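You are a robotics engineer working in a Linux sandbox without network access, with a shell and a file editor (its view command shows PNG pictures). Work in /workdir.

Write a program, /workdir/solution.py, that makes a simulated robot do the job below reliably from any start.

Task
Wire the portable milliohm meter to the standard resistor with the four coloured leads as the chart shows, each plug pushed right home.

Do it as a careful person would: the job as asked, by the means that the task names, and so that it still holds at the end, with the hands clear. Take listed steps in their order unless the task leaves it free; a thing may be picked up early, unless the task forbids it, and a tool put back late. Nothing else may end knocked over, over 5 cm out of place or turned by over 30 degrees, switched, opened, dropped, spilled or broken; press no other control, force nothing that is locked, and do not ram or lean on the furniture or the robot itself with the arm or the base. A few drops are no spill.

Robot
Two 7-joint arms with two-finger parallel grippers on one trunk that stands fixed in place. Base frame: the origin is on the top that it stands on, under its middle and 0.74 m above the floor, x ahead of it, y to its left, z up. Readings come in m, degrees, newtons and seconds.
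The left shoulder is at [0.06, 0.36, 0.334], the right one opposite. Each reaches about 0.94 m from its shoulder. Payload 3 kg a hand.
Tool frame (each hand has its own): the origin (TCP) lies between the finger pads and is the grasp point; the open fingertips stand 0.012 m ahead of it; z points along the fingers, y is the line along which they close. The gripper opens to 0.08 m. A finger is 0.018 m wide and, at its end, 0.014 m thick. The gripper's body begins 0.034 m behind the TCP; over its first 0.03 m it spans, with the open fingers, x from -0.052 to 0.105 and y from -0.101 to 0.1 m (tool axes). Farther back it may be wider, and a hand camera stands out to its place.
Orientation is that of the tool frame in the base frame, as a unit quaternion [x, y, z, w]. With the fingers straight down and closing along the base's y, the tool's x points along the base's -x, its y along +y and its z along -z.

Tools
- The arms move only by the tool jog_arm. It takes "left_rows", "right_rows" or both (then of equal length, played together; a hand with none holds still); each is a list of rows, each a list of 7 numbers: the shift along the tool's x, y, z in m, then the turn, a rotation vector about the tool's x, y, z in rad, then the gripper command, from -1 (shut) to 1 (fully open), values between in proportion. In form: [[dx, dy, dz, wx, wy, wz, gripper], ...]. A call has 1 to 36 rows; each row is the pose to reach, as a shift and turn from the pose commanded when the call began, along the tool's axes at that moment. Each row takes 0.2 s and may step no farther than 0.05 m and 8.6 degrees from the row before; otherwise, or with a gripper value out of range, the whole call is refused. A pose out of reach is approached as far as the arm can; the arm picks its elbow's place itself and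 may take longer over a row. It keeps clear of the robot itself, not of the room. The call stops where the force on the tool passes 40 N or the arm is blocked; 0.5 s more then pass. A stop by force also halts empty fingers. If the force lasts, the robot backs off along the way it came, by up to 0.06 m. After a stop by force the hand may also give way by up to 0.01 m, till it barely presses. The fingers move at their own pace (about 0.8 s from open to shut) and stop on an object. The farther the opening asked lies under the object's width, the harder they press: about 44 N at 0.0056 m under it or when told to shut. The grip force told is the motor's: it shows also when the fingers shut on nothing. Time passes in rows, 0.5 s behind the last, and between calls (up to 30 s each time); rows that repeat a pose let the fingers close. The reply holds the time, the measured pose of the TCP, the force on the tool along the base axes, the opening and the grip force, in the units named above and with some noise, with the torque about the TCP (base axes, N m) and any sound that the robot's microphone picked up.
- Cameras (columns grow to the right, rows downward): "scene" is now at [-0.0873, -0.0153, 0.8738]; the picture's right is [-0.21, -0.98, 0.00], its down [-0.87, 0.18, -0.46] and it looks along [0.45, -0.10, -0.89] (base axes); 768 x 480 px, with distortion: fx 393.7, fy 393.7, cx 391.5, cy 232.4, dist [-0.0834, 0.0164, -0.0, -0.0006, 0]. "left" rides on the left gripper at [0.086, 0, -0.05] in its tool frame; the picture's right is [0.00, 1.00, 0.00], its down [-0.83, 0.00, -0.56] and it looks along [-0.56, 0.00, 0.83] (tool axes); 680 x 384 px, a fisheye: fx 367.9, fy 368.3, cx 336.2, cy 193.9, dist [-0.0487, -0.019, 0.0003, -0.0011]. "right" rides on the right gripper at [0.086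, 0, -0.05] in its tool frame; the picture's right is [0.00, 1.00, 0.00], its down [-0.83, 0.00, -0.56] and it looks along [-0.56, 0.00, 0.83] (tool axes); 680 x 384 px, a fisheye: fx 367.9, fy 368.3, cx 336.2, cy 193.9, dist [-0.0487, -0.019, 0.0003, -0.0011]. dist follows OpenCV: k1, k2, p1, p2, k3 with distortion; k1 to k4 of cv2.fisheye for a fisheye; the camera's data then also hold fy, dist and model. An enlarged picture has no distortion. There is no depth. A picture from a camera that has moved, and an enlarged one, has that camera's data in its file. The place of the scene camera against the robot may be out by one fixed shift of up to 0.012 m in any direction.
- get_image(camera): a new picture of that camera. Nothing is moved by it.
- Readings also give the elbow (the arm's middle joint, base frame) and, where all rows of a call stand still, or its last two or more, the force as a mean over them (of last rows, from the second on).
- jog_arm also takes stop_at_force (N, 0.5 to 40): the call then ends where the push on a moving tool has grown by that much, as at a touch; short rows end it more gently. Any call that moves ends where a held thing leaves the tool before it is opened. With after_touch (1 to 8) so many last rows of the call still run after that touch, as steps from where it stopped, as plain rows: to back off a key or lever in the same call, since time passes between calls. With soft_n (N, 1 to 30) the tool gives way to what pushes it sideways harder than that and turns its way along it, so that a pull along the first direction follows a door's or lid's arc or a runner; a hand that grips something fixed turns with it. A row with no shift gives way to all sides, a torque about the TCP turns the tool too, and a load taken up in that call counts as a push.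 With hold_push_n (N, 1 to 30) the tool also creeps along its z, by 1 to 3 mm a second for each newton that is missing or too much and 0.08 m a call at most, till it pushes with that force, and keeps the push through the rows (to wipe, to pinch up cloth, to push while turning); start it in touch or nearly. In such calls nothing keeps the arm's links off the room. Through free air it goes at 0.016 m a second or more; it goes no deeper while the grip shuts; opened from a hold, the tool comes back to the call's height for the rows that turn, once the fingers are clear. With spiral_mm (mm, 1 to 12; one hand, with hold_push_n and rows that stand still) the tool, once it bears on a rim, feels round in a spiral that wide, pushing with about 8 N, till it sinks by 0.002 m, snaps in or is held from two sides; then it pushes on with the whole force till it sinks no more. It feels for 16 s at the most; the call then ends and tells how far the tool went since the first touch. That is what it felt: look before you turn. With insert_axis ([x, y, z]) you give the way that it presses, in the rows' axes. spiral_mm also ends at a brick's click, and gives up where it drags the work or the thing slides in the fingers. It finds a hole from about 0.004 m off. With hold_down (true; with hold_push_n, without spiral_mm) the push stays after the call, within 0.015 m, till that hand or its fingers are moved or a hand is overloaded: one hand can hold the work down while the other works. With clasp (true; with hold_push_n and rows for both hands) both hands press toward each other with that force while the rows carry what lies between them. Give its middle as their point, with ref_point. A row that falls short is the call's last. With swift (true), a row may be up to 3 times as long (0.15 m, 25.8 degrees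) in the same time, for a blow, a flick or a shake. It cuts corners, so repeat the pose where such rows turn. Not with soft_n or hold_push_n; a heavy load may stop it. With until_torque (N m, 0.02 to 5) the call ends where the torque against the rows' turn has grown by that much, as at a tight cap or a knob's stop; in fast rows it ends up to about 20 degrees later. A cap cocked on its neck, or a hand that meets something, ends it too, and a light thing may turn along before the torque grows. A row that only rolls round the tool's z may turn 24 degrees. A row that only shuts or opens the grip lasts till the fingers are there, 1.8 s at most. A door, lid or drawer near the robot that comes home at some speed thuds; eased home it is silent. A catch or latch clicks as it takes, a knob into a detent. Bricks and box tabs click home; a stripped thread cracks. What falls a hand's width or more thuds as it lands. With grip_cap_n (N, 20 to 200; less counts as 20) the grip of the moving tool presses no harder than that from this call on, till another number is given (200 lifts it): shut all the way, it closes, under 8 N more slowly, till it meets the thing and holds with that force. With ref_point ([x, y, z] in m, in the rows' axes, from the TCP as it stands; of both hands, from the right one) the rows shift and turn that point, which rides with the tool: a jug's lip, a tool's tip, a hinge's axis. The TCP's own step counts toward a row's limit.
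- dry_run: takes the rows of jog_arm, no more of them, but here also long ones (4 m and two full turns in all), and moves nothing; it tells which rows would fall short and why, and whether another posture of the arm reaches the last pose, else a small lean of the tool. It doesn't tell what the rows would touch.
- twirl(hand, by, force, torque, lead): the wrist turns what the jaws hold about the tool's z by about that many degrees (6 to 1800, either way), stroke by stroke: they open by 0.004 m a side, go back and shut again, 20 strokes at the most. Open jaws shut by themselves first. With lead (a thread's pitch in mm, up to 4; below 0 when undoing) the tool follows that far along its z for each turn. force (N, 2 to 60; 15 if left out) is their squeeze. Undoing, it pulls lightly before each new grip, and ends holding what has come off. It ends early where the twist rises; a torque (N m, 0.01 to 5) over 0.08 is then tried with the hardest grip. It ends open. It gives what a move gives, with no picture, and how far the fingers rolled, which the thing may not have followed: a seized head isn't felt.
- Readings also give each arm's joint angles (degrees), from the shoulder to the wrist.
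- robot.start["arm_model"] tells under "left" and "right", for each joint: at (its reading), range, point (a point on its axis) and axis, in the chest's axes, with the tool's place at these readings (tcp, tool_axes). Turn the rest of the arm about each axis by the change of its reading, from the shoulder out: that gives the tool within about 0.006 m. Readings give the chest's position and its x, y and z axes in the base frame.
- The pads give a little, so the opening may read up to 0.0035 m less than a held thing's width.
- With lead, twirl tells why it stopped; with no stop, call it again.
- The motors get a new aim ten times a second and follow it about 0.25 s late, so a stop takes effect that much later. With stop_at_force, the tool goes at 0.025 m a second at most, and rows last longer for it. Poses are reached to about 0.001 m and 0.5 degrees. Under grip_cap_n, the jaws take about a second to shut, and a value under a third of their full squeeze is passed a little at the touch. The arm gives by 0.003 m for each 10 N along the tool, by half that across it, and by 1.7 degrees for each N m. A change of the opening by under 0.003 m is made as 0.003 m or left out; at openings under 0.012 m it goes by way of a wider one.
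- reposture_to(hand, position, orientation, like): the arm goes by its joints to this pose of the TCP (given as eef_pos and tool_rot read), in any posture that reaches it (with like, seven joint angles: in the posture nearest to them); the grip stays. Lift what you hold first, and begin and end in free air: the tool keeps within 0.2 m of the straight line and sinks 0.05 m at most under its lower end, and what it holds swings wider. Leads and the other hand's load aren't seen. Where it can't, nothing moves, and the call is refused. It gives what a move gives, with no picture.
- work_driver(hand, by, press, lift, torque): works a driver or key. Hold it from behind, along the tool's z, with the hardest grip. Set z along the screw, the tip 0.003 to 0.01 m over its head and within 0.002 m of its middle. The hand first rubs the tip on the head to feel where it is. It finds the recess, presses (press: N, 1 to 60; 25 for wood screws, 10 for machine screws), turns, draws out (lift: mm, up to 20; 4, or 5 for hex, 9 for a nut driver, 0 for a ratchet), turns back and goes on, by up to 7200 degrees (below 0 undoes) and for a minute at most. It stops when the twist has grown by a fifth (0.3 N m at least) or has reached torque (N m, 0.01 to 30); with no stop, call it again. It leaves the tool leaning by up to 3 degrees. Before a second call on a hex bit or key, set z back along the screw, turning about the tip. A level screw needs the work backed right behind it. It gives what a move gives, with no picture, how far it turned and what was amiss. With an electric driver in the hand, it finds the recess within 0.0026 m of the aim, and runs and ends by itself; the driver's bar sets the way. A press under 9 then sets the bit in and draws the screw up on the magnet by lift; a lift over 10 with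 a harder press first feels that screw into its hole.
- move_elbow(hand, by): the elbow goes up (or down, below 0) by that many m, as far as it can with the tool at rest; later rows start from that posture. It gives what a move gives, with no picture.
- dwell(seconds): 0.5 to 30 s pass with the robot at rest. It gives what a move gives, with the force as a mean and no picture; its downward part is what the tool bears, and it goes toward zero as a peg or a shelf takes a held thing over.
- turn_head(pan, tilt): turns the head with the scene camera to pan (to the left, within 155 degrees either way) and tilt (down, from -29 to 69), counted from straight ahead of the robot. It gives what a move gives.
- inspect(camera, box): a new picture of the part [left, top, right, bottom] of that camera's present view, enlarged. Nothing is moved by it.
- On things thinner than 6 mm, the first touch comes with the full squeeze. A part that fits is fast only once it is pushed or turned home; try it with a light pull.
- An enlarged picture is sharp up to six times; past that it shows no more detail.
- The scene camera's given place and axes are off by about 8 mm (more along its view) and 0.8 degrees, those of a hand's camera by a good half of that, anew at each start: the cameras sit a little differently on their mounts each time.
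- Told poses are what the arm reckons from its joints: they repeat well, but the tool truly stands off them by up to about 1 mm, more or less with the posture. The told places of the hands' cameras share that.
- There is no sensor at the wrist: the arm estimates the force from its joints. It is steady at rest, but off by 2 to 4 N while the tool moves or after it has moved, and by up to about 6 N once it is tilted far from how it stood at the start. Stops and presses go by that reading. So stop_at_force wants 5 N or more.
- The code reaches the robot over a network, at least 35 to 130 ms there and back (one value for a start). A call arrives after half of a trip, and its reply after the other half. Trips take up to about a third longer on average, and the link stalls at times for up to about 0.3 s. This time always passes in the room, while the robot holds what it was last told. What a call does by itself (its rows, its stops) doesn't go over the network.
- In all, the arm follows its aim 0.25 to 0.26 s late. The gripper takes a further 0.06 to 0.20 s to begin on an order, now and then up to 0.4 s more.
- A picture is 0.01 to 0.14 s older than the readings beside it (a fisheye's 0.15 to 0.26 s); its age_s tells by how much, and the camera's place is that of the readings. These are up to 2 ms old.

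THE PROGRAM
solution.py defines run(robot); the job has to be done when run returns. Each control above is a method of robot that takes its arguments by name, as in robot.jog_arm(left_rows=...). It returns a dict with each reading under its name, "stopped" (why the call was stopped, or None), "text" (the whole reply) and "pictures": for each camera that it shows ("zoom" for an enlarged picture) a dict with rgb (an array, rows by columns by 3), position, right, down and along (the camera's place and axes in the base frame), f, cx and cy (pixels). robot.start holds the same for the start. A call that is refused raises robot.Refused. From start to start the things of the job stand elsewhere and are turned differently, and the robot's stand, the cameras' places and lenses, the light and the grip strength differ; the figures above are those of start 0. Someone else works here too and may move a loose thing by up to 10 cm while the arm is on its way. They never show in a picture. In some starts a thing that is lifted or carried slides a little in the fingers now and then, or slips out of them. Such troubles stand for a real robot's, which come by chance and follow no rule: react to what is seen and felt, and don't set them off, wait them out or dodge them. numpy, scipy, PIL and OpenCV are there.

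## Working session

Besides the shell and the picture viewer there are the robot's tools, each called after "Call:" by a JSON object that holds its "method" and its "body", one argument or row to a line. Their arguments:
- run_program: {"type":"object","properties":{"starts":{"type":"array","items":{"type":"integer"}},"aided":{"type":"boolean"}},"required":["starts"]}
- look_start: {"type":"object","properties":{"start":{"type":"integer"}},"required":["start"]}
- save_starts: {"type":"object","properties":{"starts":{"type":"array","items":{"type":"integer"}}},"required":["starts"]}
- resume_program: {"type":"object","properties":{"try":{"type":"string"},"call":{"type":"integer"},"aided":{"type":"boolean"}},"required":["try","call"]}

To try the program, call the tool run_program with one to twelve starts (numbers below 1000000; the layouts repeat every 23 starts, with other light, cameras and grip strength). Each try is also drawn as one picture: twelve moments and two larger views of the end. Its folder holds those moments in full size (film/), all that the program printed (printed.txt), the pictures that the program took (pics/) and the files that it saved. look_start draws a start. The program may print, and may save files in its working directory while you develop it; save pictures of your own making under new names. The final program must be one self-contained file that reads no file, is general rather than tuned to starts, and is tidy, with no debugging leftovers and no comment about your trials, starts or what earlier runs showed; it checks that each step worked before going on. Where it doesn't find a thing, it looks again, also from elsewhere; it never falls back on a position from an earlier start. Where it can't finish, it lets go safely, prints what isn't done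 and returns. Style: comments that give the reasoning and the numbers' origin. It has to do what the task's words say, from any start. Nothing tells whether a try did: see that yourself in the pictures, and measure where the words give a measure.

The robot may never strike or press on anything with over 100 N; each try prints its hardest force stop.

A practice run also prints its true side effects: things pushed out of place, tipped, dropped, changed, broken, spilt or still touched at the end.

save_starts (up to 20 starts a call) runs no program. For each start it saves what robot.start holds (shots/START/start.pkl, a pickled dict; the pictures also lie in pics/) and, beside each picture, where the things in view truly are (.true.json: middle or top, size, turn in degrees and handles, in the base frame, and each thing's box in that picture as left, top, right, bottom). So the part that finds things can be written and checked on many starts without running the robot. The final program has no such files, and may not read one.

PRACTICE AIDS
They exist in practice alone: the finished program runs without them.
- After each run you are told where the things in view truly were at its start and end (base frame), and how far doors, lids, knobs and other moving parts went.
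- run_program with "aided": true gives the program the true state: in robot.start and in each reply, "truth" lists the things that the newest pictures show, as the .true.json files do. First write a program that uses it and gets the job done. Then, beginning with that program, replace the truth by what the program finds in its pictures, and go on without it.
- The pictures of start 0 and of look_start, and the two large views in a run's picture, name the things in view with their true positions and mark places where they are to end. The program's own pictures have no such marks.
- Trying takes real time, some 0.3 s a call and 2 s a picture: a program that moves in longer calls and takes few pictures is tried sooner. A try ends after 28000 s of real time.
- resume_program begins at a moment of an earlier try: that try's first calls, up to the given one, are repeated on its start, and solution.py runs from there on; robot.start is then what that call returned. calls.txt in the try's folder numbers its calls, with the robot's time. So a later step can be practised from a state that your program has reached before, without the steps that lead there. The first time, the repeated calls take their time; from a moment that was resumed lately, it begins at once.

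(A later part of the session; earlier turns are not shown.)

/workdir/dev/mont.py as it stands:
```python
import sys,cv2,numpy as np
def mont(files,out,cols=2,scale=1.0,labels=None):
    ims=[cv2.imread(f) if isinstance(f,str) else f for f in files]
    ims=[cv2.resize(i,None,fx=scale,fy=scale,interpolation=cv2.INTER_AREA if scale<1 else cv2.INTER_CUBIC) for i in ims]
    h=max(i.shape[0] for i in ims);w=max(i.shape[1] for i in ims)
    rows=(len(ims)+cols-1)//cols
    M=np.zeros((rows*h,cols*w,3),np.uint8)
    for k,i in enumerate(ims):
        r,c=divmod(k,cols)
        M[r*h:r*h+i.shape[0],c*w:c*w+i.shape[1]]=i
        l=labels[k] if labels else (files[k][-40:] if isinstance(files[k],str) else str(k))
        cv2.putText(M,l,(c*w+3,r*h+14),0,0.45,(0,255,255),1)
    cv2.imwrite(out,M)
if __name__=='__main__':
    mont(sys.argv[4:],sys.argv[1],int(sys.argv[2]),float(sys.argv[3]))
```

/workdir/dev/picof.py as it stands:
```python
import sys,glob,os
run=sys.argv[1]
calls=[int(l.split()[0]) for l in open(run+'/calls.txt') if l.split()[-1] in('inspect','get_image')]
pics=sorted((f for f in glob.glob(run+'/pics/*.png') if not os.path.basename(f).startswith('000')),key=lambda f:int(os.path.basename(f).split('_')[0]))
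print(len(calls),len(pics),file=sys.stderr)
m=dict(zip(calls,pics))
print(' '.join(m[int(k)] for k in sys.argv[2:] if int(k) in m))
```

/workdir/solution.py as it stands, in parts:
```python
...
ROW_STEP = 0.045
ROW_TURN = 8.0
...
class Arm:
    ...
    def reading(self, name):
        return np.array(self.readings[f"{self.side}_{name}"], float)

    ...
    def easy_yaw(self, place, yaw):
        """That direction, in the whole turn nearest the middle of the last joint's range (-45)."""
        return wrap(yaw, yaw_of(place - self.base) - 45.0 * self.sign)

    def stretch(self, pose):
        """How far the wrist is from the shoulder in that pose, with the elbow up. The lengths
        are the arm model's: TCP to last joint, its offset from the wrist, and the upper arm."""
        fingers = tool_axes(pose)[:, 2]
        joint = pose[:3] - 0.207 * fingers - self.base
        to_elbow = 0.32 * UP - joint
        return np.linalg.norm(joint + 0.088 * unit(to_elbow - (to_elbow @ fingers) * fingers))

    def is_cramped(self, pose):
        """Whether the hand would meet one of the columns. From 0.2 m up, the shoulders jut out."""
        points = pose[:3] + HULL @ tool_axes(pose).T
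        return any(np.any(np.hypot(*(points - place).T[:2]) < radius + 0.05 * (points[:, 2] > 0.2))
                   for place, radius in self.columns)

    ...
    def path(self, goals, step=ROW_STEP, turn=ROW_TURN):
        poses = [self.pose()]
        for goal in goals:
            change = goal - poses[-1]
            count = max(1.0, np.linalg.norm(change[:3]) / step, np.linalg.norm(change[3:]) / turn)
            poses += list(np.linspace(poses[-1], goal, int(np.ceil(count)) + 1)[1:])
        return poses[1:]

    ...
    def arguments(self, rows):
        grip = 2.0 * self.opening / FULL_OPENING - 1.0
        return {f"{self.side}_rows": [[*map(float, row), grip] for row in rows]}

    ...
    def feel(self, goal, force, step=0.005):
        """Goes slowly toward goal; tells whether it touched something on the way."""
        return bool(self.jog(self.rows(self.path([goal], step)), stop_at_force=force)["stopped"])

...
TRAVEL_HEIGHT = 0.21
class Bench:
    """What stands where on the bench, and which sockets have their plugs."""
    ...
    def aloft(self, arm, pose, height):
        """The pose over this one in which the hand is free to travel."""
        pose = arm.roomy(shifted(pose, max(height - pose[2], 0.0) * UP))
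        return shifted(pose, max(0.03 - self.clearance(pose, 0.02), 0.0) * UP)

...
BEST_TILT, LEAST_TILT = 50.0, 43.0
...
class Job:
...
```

Call:
{"method": "run_program", "body": {
  "starts": [1012,1013,1014,1015,1016,1017,1018,1019,1020,1021,1022,1023]
}}

```text
start 1012: the program ran to its end; ended at 834 s after 537 calls; force stops 0; side effects: none; picture: runs/042_start1012/film.png
truly, at the start (base frame, m): yellow test lead middle [0.48, 0.479, 0.003]; yellow banana plug middle [0.392, 0.46, 0.006], turned -111.0 degrees; yellow banana plug middle [0.378, 0.423, 0.006], turned -111.0 degrees; red test lead middle [0.447, 0.361, 0.003]; red banana plug middle [0.299, 0.368, 0.006], turned -96.0 degrees; red banana plug middle [0.296, 0.328, 0.006], turned -96.0 degrees; black test lead middle [0.298, -0.449, 0.003]; black banana plug middle [0.143, -0.44, 0.006], turned -86.0 degrees; black banana plug middle [0.146, -0.48, 0.006], turned -86.0 degrees; green test lead middle [0.267, -0.596, 0.003]; green banana plug middle [0.13, -0.523, 0.006], turned -111.0 degrees; green banana plug middle [0.116, -0.56, 0.006], turned -111.0 degrees; wiring chart middle [0.639, 0.0, 0.133], turned -90.0 degrees; notebook middle [0.635, 0.405, 0.007], turned 2.0 degrees; portable milliohm meter middle [0.317, 0.05, 0.04], turned -90.0 degrees
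truly, at the end (base frame, m): yellow test lead middle [0.26, 0.012, 0.091]; yellow banana plug middle [0.282, 0.072, 0.075], turned 93.0 degrees; yellow banana plug middle [0.289, -0.12, 0.075], turned -89.0 degrees; red test lead middle [0.252, -0.023, 0.107]; red banana plug middle [0.282, 0.117, 0.075], turned 91.0 degrees; red banana plug middle [0.348, -0.12, 0.075], turned -180.0 degrees; black test lead middle [0.264, -0.099, 0.086]; black banana plug middle [0.282, -0.018, 0.075], turned 1.0 degrees; black banana plug middle [0.347, -0.2, 0.075], turned 87.0 degrees; green test lead middle [0.305, -0.109, 0.086]; green banana plug middle [0.289, -0.2, 0.075], turned 93.0 degrees; green banana plug middle [0.282, 0.027, 0.075], turned 92.0 degrees

start 1013: the program ran to its end; ended at 971 s after 600 calls; force stops 1, the hardest at 40 N; side effects: none; picture: runs/042_start1013/film.png
truly, at the start (base frame, m): yellow test lead middle [0.439, 0.466, 0.009]; yellow banana plug middle [0.286, 0.465, 0.006], turned -83.0 degrees; yellow banana plug middle [0.291, 0.426, 0.006], turned -83.0 degrees; red test lead middle [0.399, 0.436, 0.003]; red banana plug middle [0.262, 0.364, 0.006], turned -55.0 degrees; red banana plug middle [0.285, 0.332, 0.006], turned -55.0 degrees; black test lead middle [0.314, -0.483, 0.003]; black banana plug middle [0.172, -0.421, 0.006], turned -106.0 degrees; black banana plug middle [0.161, -0.459, 0.006], turned -106.0 degrees; green test lead middle [0.391, -0.608, 0.003]; green banana plug middle [0.252, -0.539, 0.006], turned -109.0 degrees; green banana plug middle [0.239, -0.577, 0.006], turned -109.0 degrees; wiring chart middle [0.592, -0.003, 0.133], turned -89.0 degrees; notebook middle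 [0.585, 0.405, 0.007], turned 2.0 degrees; portable milliohm meter middle [0.267, 0.05, 0.04], turned -90.0 degrees; four-wire kit board middle [0.322, -0.04, 0.006], turned -90.0 degrees
truly, at the end (base frame, m): yellow test lead middle [0.169, -0.024, 0.09]; yellow banana plug middle [0.232, 0.072, 0.075], turned 94.0 degrees; yellow banana plug middle [0.239, -0.12, 0.075], turned 88.0 degrees; red test lead middle [0.198, -0.02, 0.109]; red banana plug middle [0.232, 0.117, 0.075], turned 90.0 degrees; red banana plug middle [0.297, -0.12, 0.075], turned -89.0 degrees; black test lead middle [0.284, -0.118, 0.079]; black banana plug middle [0.297, -0.2, 0.075], turned 92.0 degrees; black banana plug middle [0.232, -0.018, 0.075], turned 92.0 degrees; green test lead middle [0.184, -0.081, 0.082]; green banana plug middle [0.239, -0.2, 0.075], turned 83.0 degrees; green banana plug middle [0.232, 0.027, 0.075], turned -86.0 degrees
truly, parts that move: tumble drum turns from 0 (shut) to 360 (open) degrees: 0 at the start, 0 to 0 on the way, 0 at the end
Setback: the left arm stopped in row 2 (left hand): the force on the tool passed its limit at 40 N (the readings are from after the stop); the commanded pose is now the measured one

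start 1014: the program ran to its end; ended at 870 s after 549 calls; force stops 0; side effects: none; picture: runs/042_start1014/film.png
truly, at the start (base frame, m): yellow test lead middle [0.308, 0.474, 0.003]; yellow banana plug middle [0.165, 0.418, 0.006], turned -61.0 degrees; yellow banana plug middle [0.185, 0.383, 0.006], turned -61.0 degrees; red test lead middle [0.403, 0.435, 0.003]; red banana plug middle [0.248, 0.429, 0.006], turned -80.0 degrees; red banana plug middle [0.255, 0.389, 0.006], turned -80.0 degrees; black test lead middle [0.307, -0.356, 0.003]; black banana plug middle [0.179, -0.443, 0.006], turned -63.0 degrees; green test lead middle [0.469, -0.553, 0.003]; green banana plug middle [0.317, -0.522, 0.006], turned -94.0 degrees; green banana plug middle [0.315, -0.562, 0.006], turned -94.0 degrees; wiring chart middle [0.639, 0.0, 0.133], turned -90.0 degrees; portable milliohm meter middle [0.317, 0.05, 0.04], turned -90.0 degrees; standard resistor middle [0.317, -0.16, 0.04], turned -90.0 degrees; four-wire kit board middle [0.372, -0.04, 0.006], turned -90.0 degrees; notebook middle [0.635, 0.405, 0.007], turned 2.0 degrees
truly, at the end (base frame, m): yellow test lead middle [0.22, -0.035, 0.089]; yellow banana plug middle [0.282, 0.072, 0.075], turned 93.0 degrees; yellow banana plug middle [0.289, -0.12, 0.075], turned -93.0 degrees; red test lead middle [0.247, -0.022, 0.115]; red banana plug middle [0.282, 0.117, 0.075], turned 90.0 degrees; red banana plug middle [0.347, -0.12, 0.075], turned -90.0 degrees; black test lead middle [0.248, -0.107, 0.091]; black banana plug middle [0.282, -0.017, 0.075], turned 1.0 degrees; black banana plug middle [0.347, -0.2, 0.075], turned 87.0 degrees; green test lead middle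 [0.234, -0.081, 0.082]; green banana plug middle [0.289, -0.2, 0.075], turned 85.0 degrees; green banana plug middle [0.282, 0.027, 0.075], turned -85.0 degrees

start 1015: the program ran to its end; ended at 845 s after 546 calls; force stops 0; side effects: none; picture: runs/042_start1015/film.png
truly, at the start (base frame, m): yellow test lead middle [0.453, 0.578, -0.002]; yellow banana plug middle [0.312, 0.514, 0.006], turned -58.0 degrees; yellow banana plug middle [0.334, 0.48, 0.006], turned -58.0 degrees; red test lead middle [0.43, 0.37, 0.003]; red banana plug middle [0.276, 0.389, 0.006], turned -90.0 degrees; red banana plug middle [0.276, 0.349, 0.006], turned -90.0 degrees; black test lead middle [0.333, -0.477, 0.003]; black banana plug middle [0.185, -0.43, 0.006], turned -100.0 degrees; black banana plug middle [0.178, -0.469, 0.006], turned -100.0 degrees; green test lead middle [0.457, -0.553, 0.003]; green banana plug middle [0.303, -0.544, 0.006], turned -86.0 degrees; green banana plug middle [0.306, -0.584, 0.006], turned -86.0 degrees; wiring chart middle [0.639, 0.0, 0.133], turned -90.0 degrees; standard resistor middle [0.317, -0.16, 0.04], turned -90.0 degrees; notebook middle [0.635, 0.405, 0.007], turned 2.0 degrees; four-wire kit board middle [0.372, -0.04, 0.006], turned -90.0 degrees
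truly, at the end (base frame, m): yellow test lead middle [0.229, -0.036, 0.082]; yellow banana plug middle [0.289, -0.12, 0.075], turned -92.0 degrees; yellow banana plug middle [0.282, 0.072, 0.075], turned 94.0 degrees; red test lead middle [0.247, -0.022, 0.12]; red banana plug middle [0.282, 0.117, 0.075], turned 91.0 degrees; red banana plug middle [0.348, -0.12, 0.075], turned -90.0 degrees; black test lead middle [0.247, -0.112, 0.091]; black banana plug middle [0.347, -0.2, 0.075], turned 88.0 degrees; black banana plug middle [0.282, -0.017, 0.075], turned -179.0 degrees; green test lead middle [0.234, -0.085, 0.08]; green banana plug middle [0.289, -0.2, 0.075], turned 86.0 degrees; green banana plug middle [0.282, 0.027, 0.075], turned -87.0 degrees

start 1016: the program ran to its end; ended at 869 s after 560 calls; force stops 0; side effects: none; picture: runs/042_start1016/film.png
truly, at the start (base frame, m): yellow test lead middle [0.292, 0.245, 0.003]; yellow banana plug middle [0.141, 0.274, 0.006], turned -93.0 degrees; yellow banana plug middle [0.139, 0.234, 0.006], turned -93.0 degrees; red test lead middle [0.395, 0.311, 0.003]; red banana plug middle [0.24, 0.303, 0.006], turned -79.0 degrees; red banana plug middle [0.247, 0.264, 0.006], turned -79.0 degrees; black test lead middle [0.355, -0.609, 0.003]; black banana plug middle [0.228, -0.52, 0.006], turned -114.0 degrees; black banana plug middle [0.211, -0.555, 0.006], turned -116.0 degrees; green test lead middle [0.439, -0.593, 0.004]; green banana plug middle [0.283, -0.621, 0.006], turned -71.0 degrees; green banana plug middle [0.303, -0.657, 0.006], turned -80.0 degrees; standard resistor middle [0.317, -0.26, 0.04], turned -90.0 degrees; wiring chart middle [0.639, -0.1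, 0.133], turned -90.0 degrees; four-wire kit board middle [0.372, -0.14, 0.006], turned -90.0 degrees; portable milliohm meter middle [0.317, -0.05, 0.04], turned -90.0 degrees
truly, at the end (base frame, m): yellow test lead middle [0.229, -0.134, 0.083]; yellow banana plug middle [0.29, -0.22, 0.075], turned -92.0 degrees; yellow banana plug middle [0.282, -0.028, 0.075], turned 93.0 degrees; red test lead middle [0.273, -0.119, 0.119]; red banana plug middle [0.348, -0.22, 0.075], turned 90.0 degrees; red banana plug middle [0.282, 0.017, 0.075], turned 90.0 degrees; black test lead middle [0.244, -0.215, 0.097]; black banana plug middle [0.348, -0.3, 0.075], turned 88.0 degrees; black banana plug middle [0.283, -0.118, 0.075], turned -179.0 degrees; green test lead middle [0.235, -0.181, 0.086]; green banana plug middle [0.29, -0.3, 0.075], turned 86.0 degrees; green banana plug middle [0.282, -0.073, 0.075], turned -86.0 degrees

start 1017: the program ran to its end; ended at 1185 s after 783 calls; force stops 0; side effects: none; picture: runs/042_start1017/film.png
truly, at the start (base frame, m): yellow test lead middle [0.235, 0.277, 0.003]; yellow banana plug middle [0.093, 0.215, 0.006], turned -59.0 degrees; yellow banana plug middle [0.114, 0.18, 0.006], turned -59.0 degrees; red test lead middle [0.41, 0.195, 0.003]; red banana plug middle [0.28, 0.254, 0.006], turned -84.0 degrees; red banana plug middle [0.284, 0.214, 0.006], turned -84.0 degrees; black test lead middle [0.331, -0.59, 0.003]; black banana plug middle [0.178, -0.561, 0.006], turned -93.0 degrees; black banana plug middle [0.176, -0.601, 0.006], turned -93.0 degrees; green test lead middle [0.41, -0.679, 0.003]; green banana plug middle [0.262, -0.634, 0.006], turned -99.0 degrees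; green banana plug middle [0.255, -0.673, 0.006], turned -99.0 degrees; wiring chart middle [0.591, -0.157, 0.133], turned -89.0 degrees; standard resistor middle [0.267, -0.31, 0.04], turned -90.0 degrees; four-wire kit board middle [0.322, -0.19, 0.006], turned -90.0 degrees; notebook middle [0.585, 0.255, 0.007], turned 2.0 degrees
truly, at the end (base frame, m): yellow test lead middle [0.196, -0.205, 0.089]; yellow banana plug middle [0.239, -0.27, 0.075], turned -93.0 degrees; yellow banana plug middle [0.232, -0.078, 0.075], turned 96.0 degrees; red test lead middle [0.208, -0.156, 0.129]; red banana plug middle [0.232, -0.033, 0.075], turned 91.0 degrees; red banana plug middle [0.297, -0.271, 0.075], turned 90.0 degrees; black test lead middle [0.236, -0.284, 0.101]; black banana plug middle [0.297, -0.35, 0.075], turned 90.0 degrees; black banana plug middle [0.232, -0.168, 0.075], turned 180.0 degrees; green test lead middle [0.257, -0.273, 0.086]; green banana plug middle [0.239, -0.35, 0.075], turned 90.0 degrees; green banana plug middle [0.232, -0.123, 0.075], turned -89.0 degrees
truly, parts that move: tumble drum turns from 0 (shut) to 360 (open) degrees: 0 at the start, 0 to 0 on the way, 0 at the end
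Setback: the green plug or socket U- cannot be seen
Setback: the black plug or socket I- cannot be seen
Setback: the black cord would come to lie against the robot

start 1018: the program ran to its end; ended at 935 s after 578 calls; force stops 0; side effects: none; picture: runs/042_start1018/film.png
truly, at the start (base frame, m): yellow test lead middle [0.471, 0.399, 0.003]; yellow banana plug middle [0.353, 0.441, 0.006], turned -116.0 degrees; yellow banana plug middle [0.335, 0.405, 0.006], turned -116.0 degrees; red test lead middle [0.349, 0.325, 0.003]; red banana plug middle [0.193, 0.334, 0.006], turned -67.0 degrees; red banana plug middle [0.209, 0.297, 0.006], turned -67.0 degrees; black test lead middle [0.377, -0.518, 0.003]; black banana plug middle [0.233, -0.461, 0.006], turned -104.0 degrees; black banana plug middle [0.223, -0.5, 0.006], turned -104.0 degrees; green test lead middle [0.536, -0.583, 0.003]; green banana plug middle [0.382, -0.57, 0.006], turned -89.0 degrees; green banana plug middle [0.384, -0.61, 0.006], turned -87.0 degrees; wiring chart middle [0.639, -0.05, 0.133], turned -90.0 degrees; portable milliohm meter middle [0.317, 0.0, 0.04], turned -90.0 degrees; four-wire kit board middle [0.372, -0.09, 0.006], turned -90.0 degrees; notebook middle [0.635, 0.355, 0.007], turned 2.0 degrees
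truly, at the end (base frame, m): yellow test lead middle [0.23, -0.085, 0.085]; yellow banana plug middle [0.282, 0.022, 0.075], turned 91.0 degrees; yellow banana plug middle [0.289, -0.17, 0.075], turned -92.0 degrees; red test lead middle [0.25, -0.064, 0.112]; red banana plug middle [0.347, -0.17, 0.075], turned 90.0 degrees; red banana plug middle [0.282, 0.067, 0.075], turned 91.0 degrees; black test lead middle [0.245, -0.156, 0.101]; black banana plug middle [0.282, -0.068, 0.075], turned -89.0 degrees; black banana plug middle [0.347, -0.25, 0.075], turned 88.0 degrees; green test lead middle [0.233, -0.129, 0.088]; green banana plug middle [0.289, -0.25, 0.075], turned 85.0 degrees; green banana plug middle [0.282, -0.023, 0.075], turned -86.0 degrees

start 1019: the program ran to its end; ended at 881 s after 551 calls; force stops 0; side effects: none; picture: runs/042_start1019/film.png
truly, at the start (base frame, m): yellow test lead middle [0.407, 0.351, 0.003]; yellow banana plug middle [0.26, 0.3, 0.006], turned -63.0 degrees; yellow banana plug middle [0.278, 0.264, 0.006], turned -63.0 degrees; red test lead middle [0.236, 0.225, 0.003]; red banana plug middle [0.081, 0.229, 0.006], turned -84.0 degrees; red banana plug middle [0.085, 0.189, 0.006], turned -84.0 degrees; black test lead middle [0.246, -0.664, 0.003]; black banana plug middle [0.14, -0.554, 0.006], turned -124.0 degrees; black banana plug middle [0.107, -0.59, 0.006], turned -117.0 degrees; green test lead middle [0.293, -0.642, 0.004]; green banana plug middle [0.143, -0.636, 0.006], turned -78.0 degrees; green banana plug middle [0.139, -0.681, 0.006], turned -87.0 degrees; wiring chart middle [0.589, -0.15, 0.133], turned -90.0 degrees; portable milliohm meter middle [0.267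, -0.1, 0.04], turned -90.0 degrees; four-wire kit board middle [0.322, -0.19, 0.006], turned -90.0 degrees
truly, at the end (base frame, m): yellow test lead middle [0.167, -0.183, 0.087]; yellow banana plug middle [0.232, -0.078, 0.075], turned 94.0 degrees; yellow banana plug middle [0.239, -0.27, 0.075], turned -92.0 degrees; red test lead middle [0.206, -0.167, 0.11]; red banana plug middle [0.297, -0.27, 0.075], turned 0.0 degrees; red banana plug middle [0.232, -0.033, 0.075], turned 91.0 degrees; black test lead middle [0.294, -0.294, 0.092]; black banana plug middle [0.232, -0.168, 0.075], turned 1.0 degrees; black banana plug middle [0.297, -0.35, 0.075], turned 91.0 degrees; green test lead middle [0.178, -0.23, 0.078]; green banana plug middle [0.239, -0.35, 0.075], turned 84.0 degrees; green banana plug middle [0.232, -0.123, 0.075], turned -178.0 degrees
truly, parts that move: tumble drum turns from 0 (shut) to 360 (open) degrees: 0 at the start, 0 to 0 on the way, 0 at the end

start 1020: the program ran to its end; ended at 966 s after 578 calls; force stops 0; side effects: none; picture: runs/042_start1020/film.png
truly, at the start (base frame, m): yellow test lead middle [0.322, 0.322, 0.003]; yellow banana plug middle [0.211, 0.43, 0.006], turned -127.0 degrees; yellow banana plug middle [0.187, 0.397, 0.006], turned -127.0 degrees; red test lead middle [0.451, 0.402, 0.003]; red banana plug middle [0.307, 0.416, 0.006], turned -96.0 degrees; red banana plug middle [0.303, 0.376, 0.006], turned -96.0 degrees; black test lead middle [0.427, -0.391, 0.003]; black banana plug middle [0.274, -0.416, 0.006], turned -73.0 degrees; black banana plug middle [0.285, -0.454, 0.006], turned -73.0 degrees; green test lead middle [0.382, -0.478, 0.003]; green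 banana plug middle [0.235, -0.525, 0.006], turned -65.0 degrees; green banana plug middle [0.252, -0.561, 0.006], turned -65.0 degrees; wiring chart middle [0.639, -0.02, 0.133], turned -90.0 degrees; tumble drum middle [0.95, -0.371, 0.231], turned to 0.0 degrees (shut 0.0, open 360.0); portable milliohm meter middle [0.317, 0.05, 0.04], turned -90.0 degrees; four-wire kit board middle [0.372, -0.04, 0.006], turned -90.0 degrees
truly, at the end (base frame, m): yellow test lead middle [0.224, -0.03, 0.074]; yellow banana plug middle [0.283, 0.072, 0.075], turned 93.0 degrees; yellow banana plug middle [0.29, -0.12, 0.075], turned 178.0 degrees; red test lead middle [0.251, -0.017, 0.103]; red banana plug middle [0.348, -0.12, 0.075], turned 0.0 degrees; red banana plug middle [0.283, 0.117, 0.075], turned 90.0 degrees; black test lead middle [0.238, -0.121, 0.081]; black banana plug middle [0.348, -0.2, 0.075], turned 90.0 degrees; black banana plug middle [0.283, -0.018, 0.075], turned -180.0 degrees; green test lead middle [0.228, -0.083, 0.08]; green banana plug middle [0.283, 0.027, 0.075], turned 5.0 degrees; green banana plug middle [0.29, -0.2, 0.075], turned 84.0 degrees
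truly, parts that move: tumble drum turns from 0 (shut) to 360 (open) degrees: 0 at the start, 0 to 0 on the way, 0 at the end

start 1021: the program ran to its end; ended at 2127 s after 1488 calls; force stops 0; side effects: none; picture: runs/042_start1021/film.png
truly, at the start (base frame, m): yellow test lead middle [0.332, 0.351, 0.004]; yellow banana plug middle [0.201, 0.428, 0.006], turned -110.0 degrees; yellow banana plug middle [0.18, 0.393, 0.006], turned -113.0 degrees; red test lead middle [0.371, 0.338, 0.004]; red banana plug middle [0.216, 0.341, 0.006], turned -87.0 degrees; red banana plug middle [0.221, 0.299, 0.006], turned -85.0 degrees; black test lead middle [0.467, -0.553, 0.003]; black banana plug middle [0.328, -0.484, 0.006], turned -109.0 degrees; black banana plug middle [0.315, -0.522, 0.006], turned -109.0 degrees; green test lead middle [0.361, -0.445, 0.005]; green banana plug middle [0.216, -0.494, 0.006], turned -62.0 degrees; green banana plug middle [0.235, -0.529, 0.006], turned -62.0 degrees; wiring chart middle [0.639, -0.05, 0.133], turned -90.0 degrees; portable milliohm meter middle [0.317, 0.0, 0.04], turned -90.0 degrees; four-wire kit board middle [0.372, -0.09, 0.006], turned -90.0 degrees; standard resistor middle [0.317, -0.21, 0.04], turned -90.0 degrees
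truly, at the end (base frame, m): yellow test lead middle [0.221, -0.071, 0.079]; yellow banana plug middle [0.282, 0.022, 0.075], turned 95.0 degrees; yellow banana plug middle [0.289, -0.17, 0.075], turned -177.0 degrees; red test lead middle [0.256, -0.081, 0.118]; red banana plug middle [0.347, -0.17, 0.075], turned -90.0 degrees; red banana plug middle [0.282, 0.067, 0.075], turned -89.0 degrees; black test lead middle [0.235, -0.175, 0.084]; black banana plug middle [0.347, -0.25, 0.075], turned 89.0 degrees; black banana plug middle [0.282, -0.068, 0.075], turned -179.0 degrees; green test lead middle [0.234, -0.13, 0.086]; green banana plug middle [0.289, -0.25, 0.075], turned -97.0 degrees; green banana plug middle [0.282, -0.023, 0.075], turned -173.0 degrees
truly, parts that move: tumble drum turns from 0 (shut) to 360 (open) degrees: 0 at the start, 0 to 0 on the way, 0 at the end
Setback: the right arm stopped in row 4 (right hand): the held thing left the tool; the commanded pose is now the measured one
Setback: the fingers did not close on the yellow lead alone
Setback: the yellow plug or socket P1 cannot be seen
Setback: something is in the way at the red lead
Setback: the red plug is not where it was seen
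Setback: the red plug is not where it was seen
Setback: the fingers did not close on the red lead alone
Setback: the red plug has turned too far in the fingers
Setback: the fingers did not close on the red lead alone
Setback: the red plug has turned too far in the fingers

start 1022: the program ran to its end; ended at 1183 s after 754 calls; force stops 1, the hardest at 40 N; side effects: none; picture: runs/042_start1022/film.png
truly, at the start (base frame, m): yellow test lead middle [0.4, 0.477, 0.003]; yellow banana plug middle [0.249, 0.51, 0.006], turned -82.0 degrees; yellow banana plug middle [0.254, 0.47, 0.006], turned -82.0 degrees; red test lead middle [0.42, 0.357, 0.003]; red banana plug middle [0.28, 0.358, 0.006], turned -60.0 degrees; red banana plug middle [0.3, 0.323, 0.006], turned -60.0 degrees; black test lead middle [0.339, -0.355, 0.003]; black banana plug middle [0.202, -0.427, 0.006], turned -54.0 degrees; black banana plug middle [0.226, -0.46, 0.006], turned -54.0 degrees; green test lead middle [0.264, -0.486, 0.003]; green banana plug middle [0.108, -0.485, 0.006], turned -62.0 degrees; green banana plug middle [0.126, -0.52, 0.006], turned -62.0 degrees; wiring chart middle [0.589, 0.0, 0.133], turned -90.0 degrees; notebook middle [0.585, 0.405, 0.007], turned 2.0 degrees; portable milliohm meter middle [0.267, 0.05, 0.04], turned -90.0 degrees; steel tube section middle [0.66, -0.9, 0.078], turned -90.0 degrees
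truly, at the end (base frame, m): yellow test lead middle [0.171, -0.039, 0.085]; yellow banana plug middle [0.232, 0.073, 0.075], turned 95.0 degrees; yellow banana plug middle [0.239, -0.12, 0.075], turned 178.0 degrees; red test lead middle [0.194, -0.01, 0.095]; red banana plug middle [0.297, -0.12, 0.075], turned -90.0 degrees; red banana plug middle [0.232, 0.118, 0.075], turned 90.0 degrees; black test lead middle [0.193, -0.119, 0.085]; black banana plug middle [0.232, -0.017, 0.075], turned 92.0 degrees; black banana plug middle [0.297, -0.2, 0.075], turned 87.0 degrees; green test lead middle [0.172, -0.119, 0.079]; green banana plug middle [0.232, 0.028, 0.075], turned -89.0 degrees; green banana plug middle [0.239, -0.2, 0.075], turned 4.0 degrees
truly, parts that move: tumble drum turns from 0 (shut) to 360 (open) degrees: 0 at the start, 0 to 0 on the way, 0 at the end; drum hatch turns from 0 (shut) to 110 (open) degrees: 0 at the start, 0 to 0 on the way, 0 at the end
Setback: the green plug did not find socket U-

start 1023: the program ran to its end; ended at 863 s after 557 calls; force stops 0; side effects: none; picture: runs/042_start1023/film.png
truly, at the start (base frame, m): yellow test lead middle [0.352, 0.515, 0.003]; yellow banana plug middle [0.22, 0.435, 0.006], turned -66.0 degrees; red test lead middle [0.47, 0.357, 0.003]; red banana plug middle [0.334, 0.362, 0.006], turned -85.0 degrees; red banana plug middle [0.338, 0.323, 0.006], turned -85.0 degrees; black test lead middle [0.276, -0.516, 0.003]; black banana plug middle [0.151, -0.426, 0.006], turned -117.0 degrees; black banana plug middle [0.131, -0.461, 0.006], turned -120.0 degrees; green test lead middle [0.398, -0.553, 0.003]; green banana plug middle [0.242, -0.551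, 0.006], turned -85.0 degrees; green banana plug middle [0.251, -0.595, 0.006], turned -87.0 degrees; wiring chart middle [0.639, 0.0, 0.133], turned -90.0 degrees; notebook middle [0.635, 0.405, 0.007], turned 2.0 degrees; portable milliohm meter middle [0.317, 0.05, 0.04], turned -90.0 degrees; four-wire kit board middle [0.372, -0.04, 0.006], turned -90.0 degrees
truly, at the end (base frame, m): yellow test lead middle [0.229, -0.036, 0.083]; yellow banana plug middle [0.289, -0.12, 0.075], turned -91.0 degrees; yellow banana plug middle [0.282, 0.072, 0.075], turned 93.0 degrees; red test lead middle [0.257, -0.024, 0.1]; red banana plug middle [0.282, 0.117, 0.075], turned 91.0 degrees; red banana plug middle [0.347, -0.12, 0.075], turned -90.0 degrees; black test lead middle [0.244, -0.109, 0.096]; black banana plug middle [0.282, -0.018, 0.075], turned 92.0 degrees; black banana plug middle [0.347, -0.2, 0.075], turned 88.0 degrees; green test lead middle [0.234, -0.082, 0.082]; green banana plug middle [0.289, -0.2, 0.075], turned 84.0 degrees; green banana plug middle [0.282, 0.027, 0.075], turned -87.0 degrees
```

```bash
cd /workdir; for s in 1013; do echo "== $s"; awk '{k=substr($4,1,1); if($4=="dry_run")k="D"; if($4=="dwell")k="w"; if(k=="w"){p=$2;next}; if(k=="D"||k=="r")printf " %s",$1; if(k=="j")printf " %.1f",$2-p; else printf "%s",k; p=$2} END {print ""}' runs/042_start$s/calls.txt; done
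```

```text
== 1013
 1.0 0.8 3r 0.8 0.8 6r 7r 8r 1.2g 12D 3.0g 16D 3.0g 20D 1.6g 1.4 1.2 26r 27r 28r 29rg 32D 3.0g 36D 3.0g 40D 1.6g 1.6 45r 46r 47r 48r 0.8i 2.0i 55r 56r 1.4g 1.9g 2.2g 66r 67r 1.2g 1.2g 1.6g 4.1 78D 6.9i 1.3 1.6 1.4 4.0 5.2 1.8 4.0 1.0 90r 91r 1.1 0.8iii 1.8i 0.9 2.2 1.7 1.8 1.8 0.8 1.7 0.9 1.0i 9.5 1.0 115r 116r 117r 1.3i 1.9i 124r 1.2g 1.3g 1.6g 5.0 135D 8.2i 1.3 1.8 1.6 5.4 3.8 1.0 145r 1.0 0.8iii 1.9i 0.8 2.1 1.6 1.8 1.8 0.9 1.6 0.8 1.0i 9.5 168r 169r 1.1 171ri 1.8i 2.1 178r 2.0g 1.3g 1.5g 3.6 189D 6.8i 1.3 1.4 1.4 4.0 3.8m 1.8 3.8 1.0 202r 1.5 0.8iii 1.9i 0.8 2.3 1.6 1.8 1.8 0.8 1.7 0.8 1.0i 9.5 1.0 226r 227ri 1.9i 1.3 234r 2.0g 2.0g 2.2g 3.7 245D 7.7i 1.3 1.4 1.4 1.0 1.6 2.2 1.8 1.0 257r 2.3 259D 7.4 1.7 1.2 0.8 1.6 3.0 266ri 2.0i 1.5 273r 1.2g 1.3g 1.5g 4.4 284D 8.2i 1.3 1.7 1.4 5.6 3.8 1.0 294r 1.1 0.8iii 1.7i 0.9 2.0 1.8 1.8 1.8 0.9 1.6 0.8 1.0i 9.5 1.0 318r 319r 1.0 321ri 1.8i 327r 1.4g 1.4g 1.4g 2.7 338D 7.1i 1.3 1.4 1.4 4.0 3.8m 2.0 3.8 0.8 351r 352r 1.6 0.8iii 1.6i 0.9 2.0 1.8 1.8 1.8 0.8 1.8 0.8 1.3i 9.5 1.1 376r 377r 378ri 1.8i 384r 2.0g 2.0g 1.6g 4.3 395D 8.2i 1.7 1.6 1.2 5.6 3.4 1.8 405r 1.2 0.8iii 1.9i 0.8 1.7 1.2iii 1.9i 0.8 1.7 1.3iii 1.8i 0.8 2.1 1.8 1.8 1.0 1.7 0.8 1.0i 9.5 447r 448r 1.2 450ri 1.9i 1.5 457r 1.2g 1.4g 1.4g 3.0 468D 6.8i 1.3 1.4 1.2 4.7 5.2m 1.8 3.9 1.2 481r 1.6 0.8iii 2.8 1.0iii 2.0i 0.8 2.0 1.7 1.8 1.8 0.8 1.7 0.8 1.0i 9.5 1.0 511r 512ri 1.8i 2.1 519r 1.9g 2.0g 2.2g 3.8 530D 6.8i 1.4 1.4 1.4 3.0 538D 7.5 1.4 1.2 0.8 1.6 2.8 545r 1.2g 1.3g 1.4g 5.1 556D 8.4i 1.2 1.4 1.2 5.6 4.0 1.2 566r 1.1 0.8iii 1.7i 0.9 2.0 2.0 1.8 1.8 0.8 1.7 0.8 1.0i 9.5 1.0 590r 1.2 592ri 2.6i 2.0 599r 600r
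```

View /workdir/runs/042_start1013/film.png

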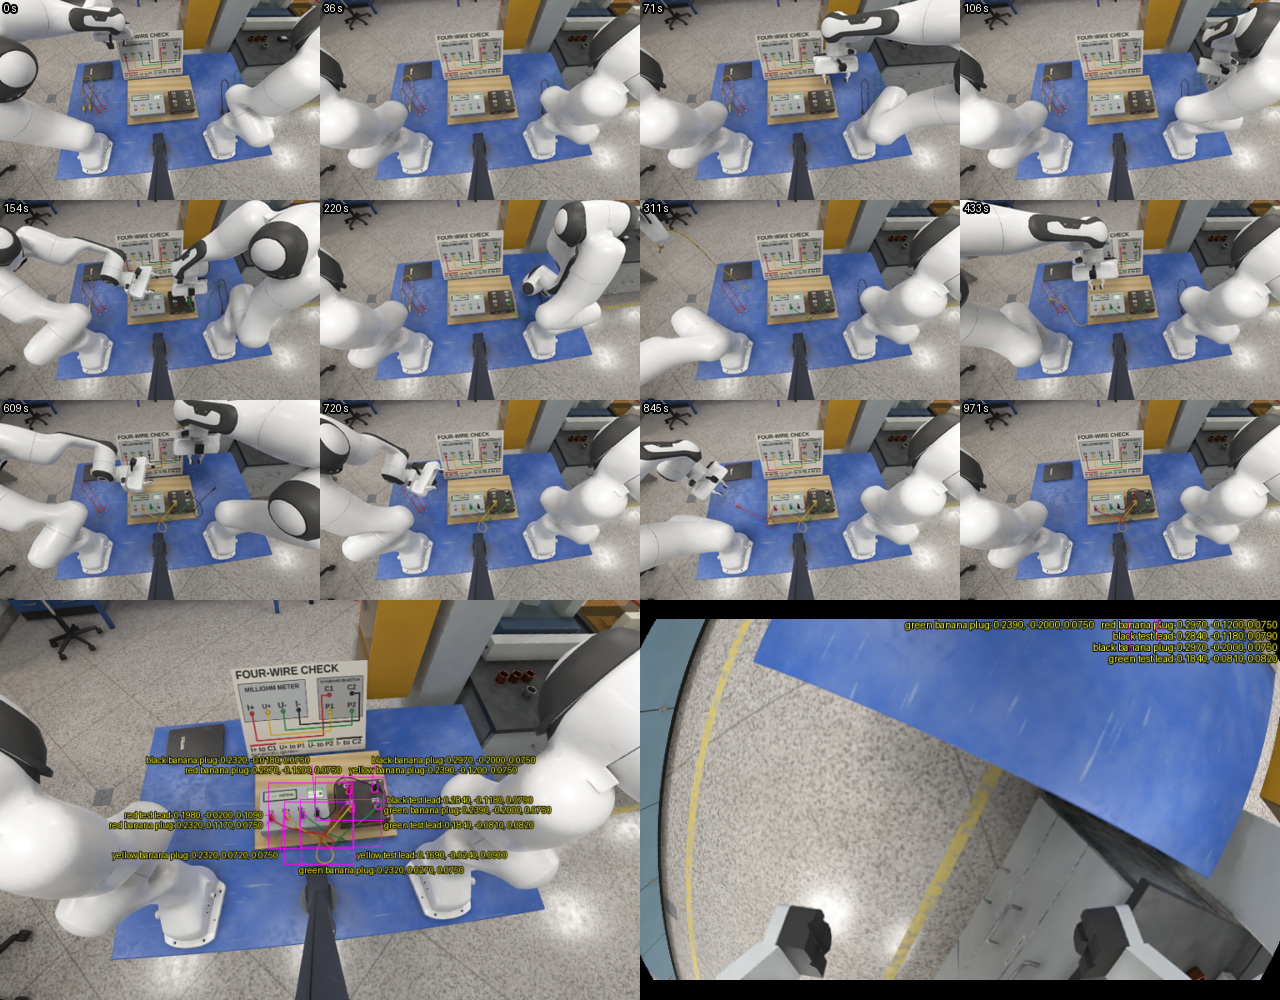

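```bash
cd /workdir; cmp solution.py /tmp/solution_042.py && echo same; sed -n 243,268p runs/042_start1013/calls.txt | tr '\n' '|'; python3 dev/mont.py /tmp/m1013.png 3 1.0 $(python3 dev/picof.py runs/042_start1013 237 240 243 248 276 279)
```

```text
same
243 386.1 s get_image|244 389.8 s jog_arm|245 389.9 s dry_run|246 397.6 s jog_arm|247 398.7 s dwell|248 398.8 s inspect|249 400.1 s jog_arm|250 401.5 s jog_arm|251 402.9 s jog_arm|252 403.9 s jog_arm|253 405.5 s jog_arm|254 407.7 s jog_arm|255 409.5 s jog_arm|256 410.5 s jog_arm|257 411.4 s reposture_to|258 413.7 s jog_arm|259 413.8 s dry_run|260 421.2 s jog_arm|261 422.9 s jog_arm|262 424.1 s jog_arm|263 424.9 s jog_arm|264 426.5 s jog_arm|265 429.5 s jog_arm|266 432.7 s reposture_to|267 433.8 s dwell|268 433.9 s inspect|122 122
```

View /tmp/m1013.png

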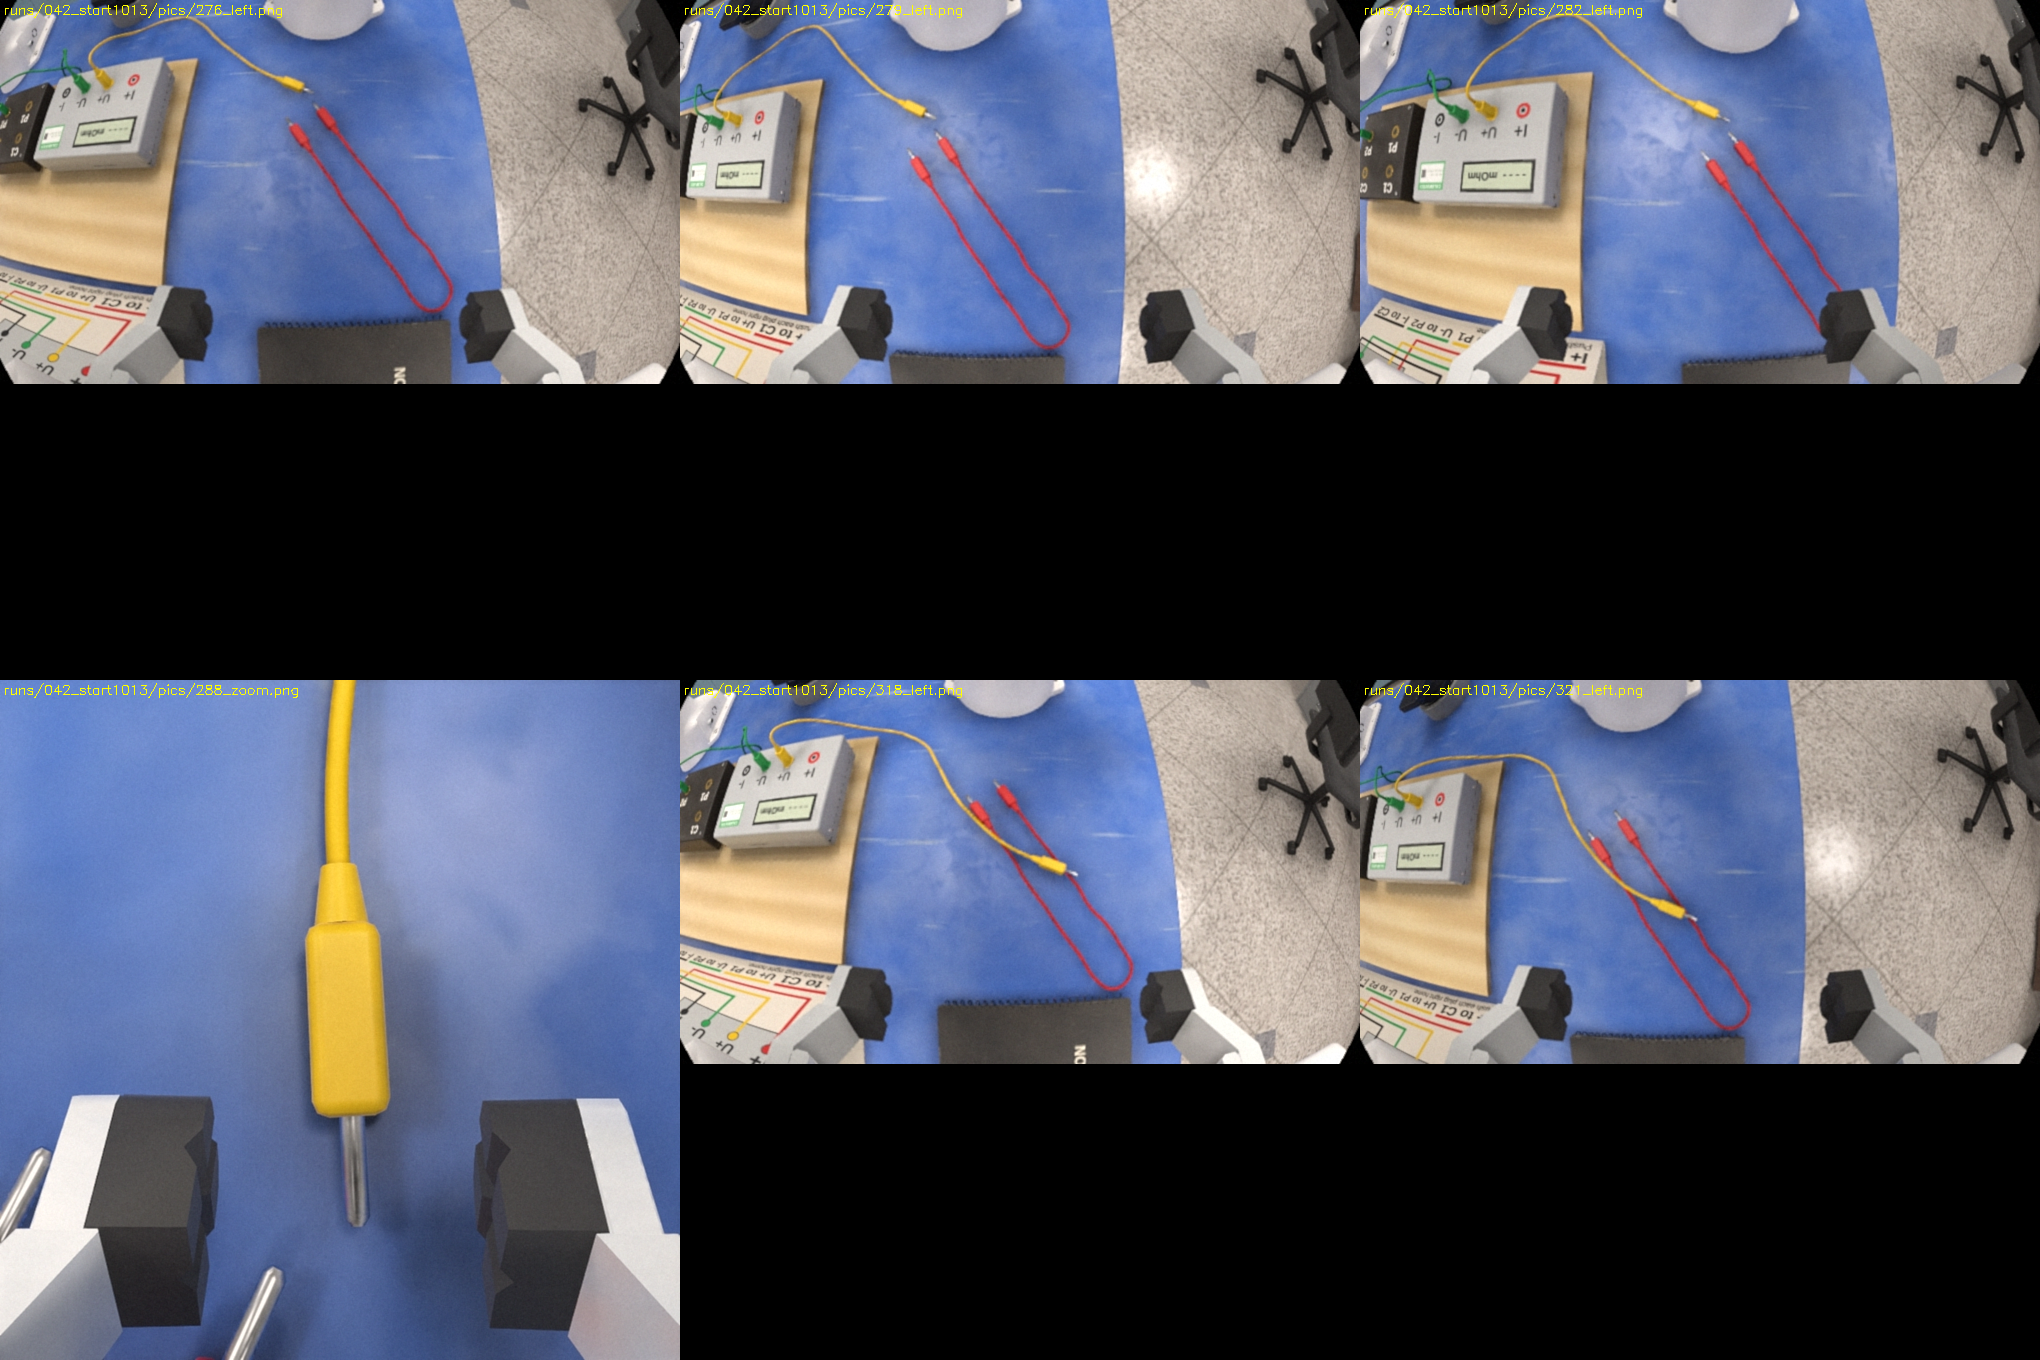

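```bash
cd /workdir; python3 - <<'EOF'
src=open('/tmp/solution_042.py').read()
src+='''

def run(robot):
    np.set_printoptions(precision=3, suppress=True, linewidth=200)
    job = Job(robot)
    arm = job.arms[0]
    arm.opening = 0.0
    bench = job.bench = Bench({"meter": np.array([0.267, 0.05, 0.0]), "resistor": np.array([0.267, -0.16, 0.0])})
    bench.seated = {"U-", "P2", "U+"}
    def show(tag):
        print(tag, arm.pose(), "stretch %.3f" % arm.stretch(arm.pose()), "F", arm.reading("contact_force"),
              "q", arm.reading("joint angles").round(), "elbow", arm.reading("elbow"))
    show("gripped")
    socket, twin = bench.socket("P1"), bench.socket("U+")
    goal = np.array([twin[0] + 0.05, twin[1], 0.39, arm.easy_yaw(socket, 180.0), BEST_TILT - 90.0])
    poses = [arm.pose(), *arm.path([goal], 3 * ROW_STEP, 3 * ROW_TURN)]
    rows = arm.path([bench.aloft(arm, pose, TRAVEL_HEIGHT) for pose in poses])
    for pose in rows[:6]:
        print("row", pose, "stretch %.3f" % arm.stretch(pose), arm.is_cramped(pose))
    print(robot.dry_run(**arm.arguments(arm.rows(rows[:6])))["text"][:400])
    robot.inspect(camera="scene", box=[60, 120, 420, 420])
    for k, pose in enumerate(rows[:3]):
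        touched = arm.feel(pose, 12.0)
        show("slow row %d touched %s" % (k + 1, touched))
        robot.inspect(camera="scene", box=[60, 120, 420, 420])
        if touched:
            break
'''
open('/workdir/solution.py','w').write(src)
EOF
echo ok
```

```text
ok
```

Call:
{"method": "resume_program", "body": {
  "try": "042_start1013",
  "call": 251,
  "aided": true
}}

```text
start 1013: the program crashed; ended at 403 s after 0 calls; force stops 0; side effects: kelvin yellow lead b is still touched; picture: runs/043_start1013/film.png
truly, at the start (base frame, m): yellow test lead middle [0.439, 0.466, 0.009]; yellow banana plug middle [0.286, 0.465, 0.006], turned -83.0 degrees; yellow banana plug middle [0.291, 0.426, 0.006], turned -83.0 degrees; red test lead middle [0.399, 0.436, 0.003]; red banana plug middle [0.262, 0.364, 0.006], turned -55.0 degrees; red banana plug middle [0.285, 0.332, 0.006], turned -55.0 degrees; black test lead middle [0.314, -0.483, 0.003]; black banana plug middle [0.172, -0.421, 0.006], turned -106.0 degrees; black banana plug middle [0.161, -0.459, 0.006], turned -106.0 degrees; green test lead middle [0.391, -0.608, 0.003]; green banana plug middle [0.252, -0.539, 0.006], turned -109.0 degrees; green banana plug middle [0.239, -0.577, 0.006], turned -109.0 degrees; wiring chart middle [0.592, -0.003, 0.133], turned -89.0 degrees; notebook middle [0.585, 0.405, 0.007], turned 2.0 degrees; portable milliohm meter middle [0.267, 0.05, 0.04], turned -90.0 degrees; four-wire kit board middle [0.322, -0.04, 0.006], turned -90.0 degrees
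truly, at the end (base frame, m): yellow test lead middle [0.136, 0.141, 0.037]; yellow banana plug middle [0.232, 0.072, 0.075], turned 90.0 degrees; yellow banana plug middle [0.219, 0.331, 0.006], turned 154.0 degrees; red test lead middle [0.399, 0.436, 0.003]; red banana plug middle [0.262, 0.364, 0.006], turned -55.0 degrees; red banana plug middle [0.285, 0.332, 0.006], turned -55.0 degrees; black test lead middle [0.316, -0.467, 0.003]; black banana plug middle [0.174, -0.422, 0.006], turned -88.0 degrees; black banana plug middle [0.158, -0.458, 0.006], turned -106.0 degrees; green test lead middle [0.184, -0.081, 0.083]; green banana plug middle [0.239, -0.2, 0.075], turned 88.0 degrees; green banana plug middle [0.232, 0.028, 0.075], turned -89.0 degrees; portable milliohm meter middle [0.267, 0.05, 0.04], turned -90.0 degrees; notebook middle [0.585, 0.405, 0.007], turned 2.0 degrees; four-wire kit board middle [0.322, -0.04, 0.006], turned -90.0 degrees
truly, parts that move: tumble drum turns from 0 (shut) to 360 (open) degrees: 0 at the start, 0 to 0 on the way, 0 at the end
Traceback (most recent call last):
  File "solution.py", line 1587, in run
    job = Job(robot)
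  File "solution.py", line 1017, in __init__
    self.arms = [Arm(robot, readings, side) for side in ("left", "right")]
                 ~~~^^^^^^^^^^^^^^^^^^^^^^^
  File "solution.py", line 632, in __init__
    self.lens = robot.start["pictures"][side]
                ~~~~~~~~~~~~~~~~~~~~~~~^^^^^^
KeyError: 'left'
```

```bash
cd /workdir; cp solution.py /tmp/probe1013.py; cp /tmp/solution_042.py solution.py; cmp solution.py runs/042_start1013/solution.py && echo "final file restored"; ls runs/043_start1013/pics
```

```text
final file restored
ls: cannot access 'runs/043_start1013/pics': No such file or directory
```

```bash
cd /workdir; python3 - <<'EOF'
s=open('/tmp/probe1013.py').read()
old='''linewidth=200)
    job = Job(robot)
'''
new='''linewidth=200)
    for side in ("left", "right"):
        robot.start["pictures"][side] = robot.get_image(camera=side)["pictures"][side]
    if "arm_model" not in robot.start:
        robot.start["arm_model"] = {"left": {"point": [[0.06, 0.36, 0.0]]}, "right": {"point": [[0.06, -0.36, 0.0]]}}
    job = Job(robot)
'''
assert s.count(old)==1
open('/workdir/solution.py','w').write(s.replace(old,new))
EOF
echo ok
```

```text
ok
```

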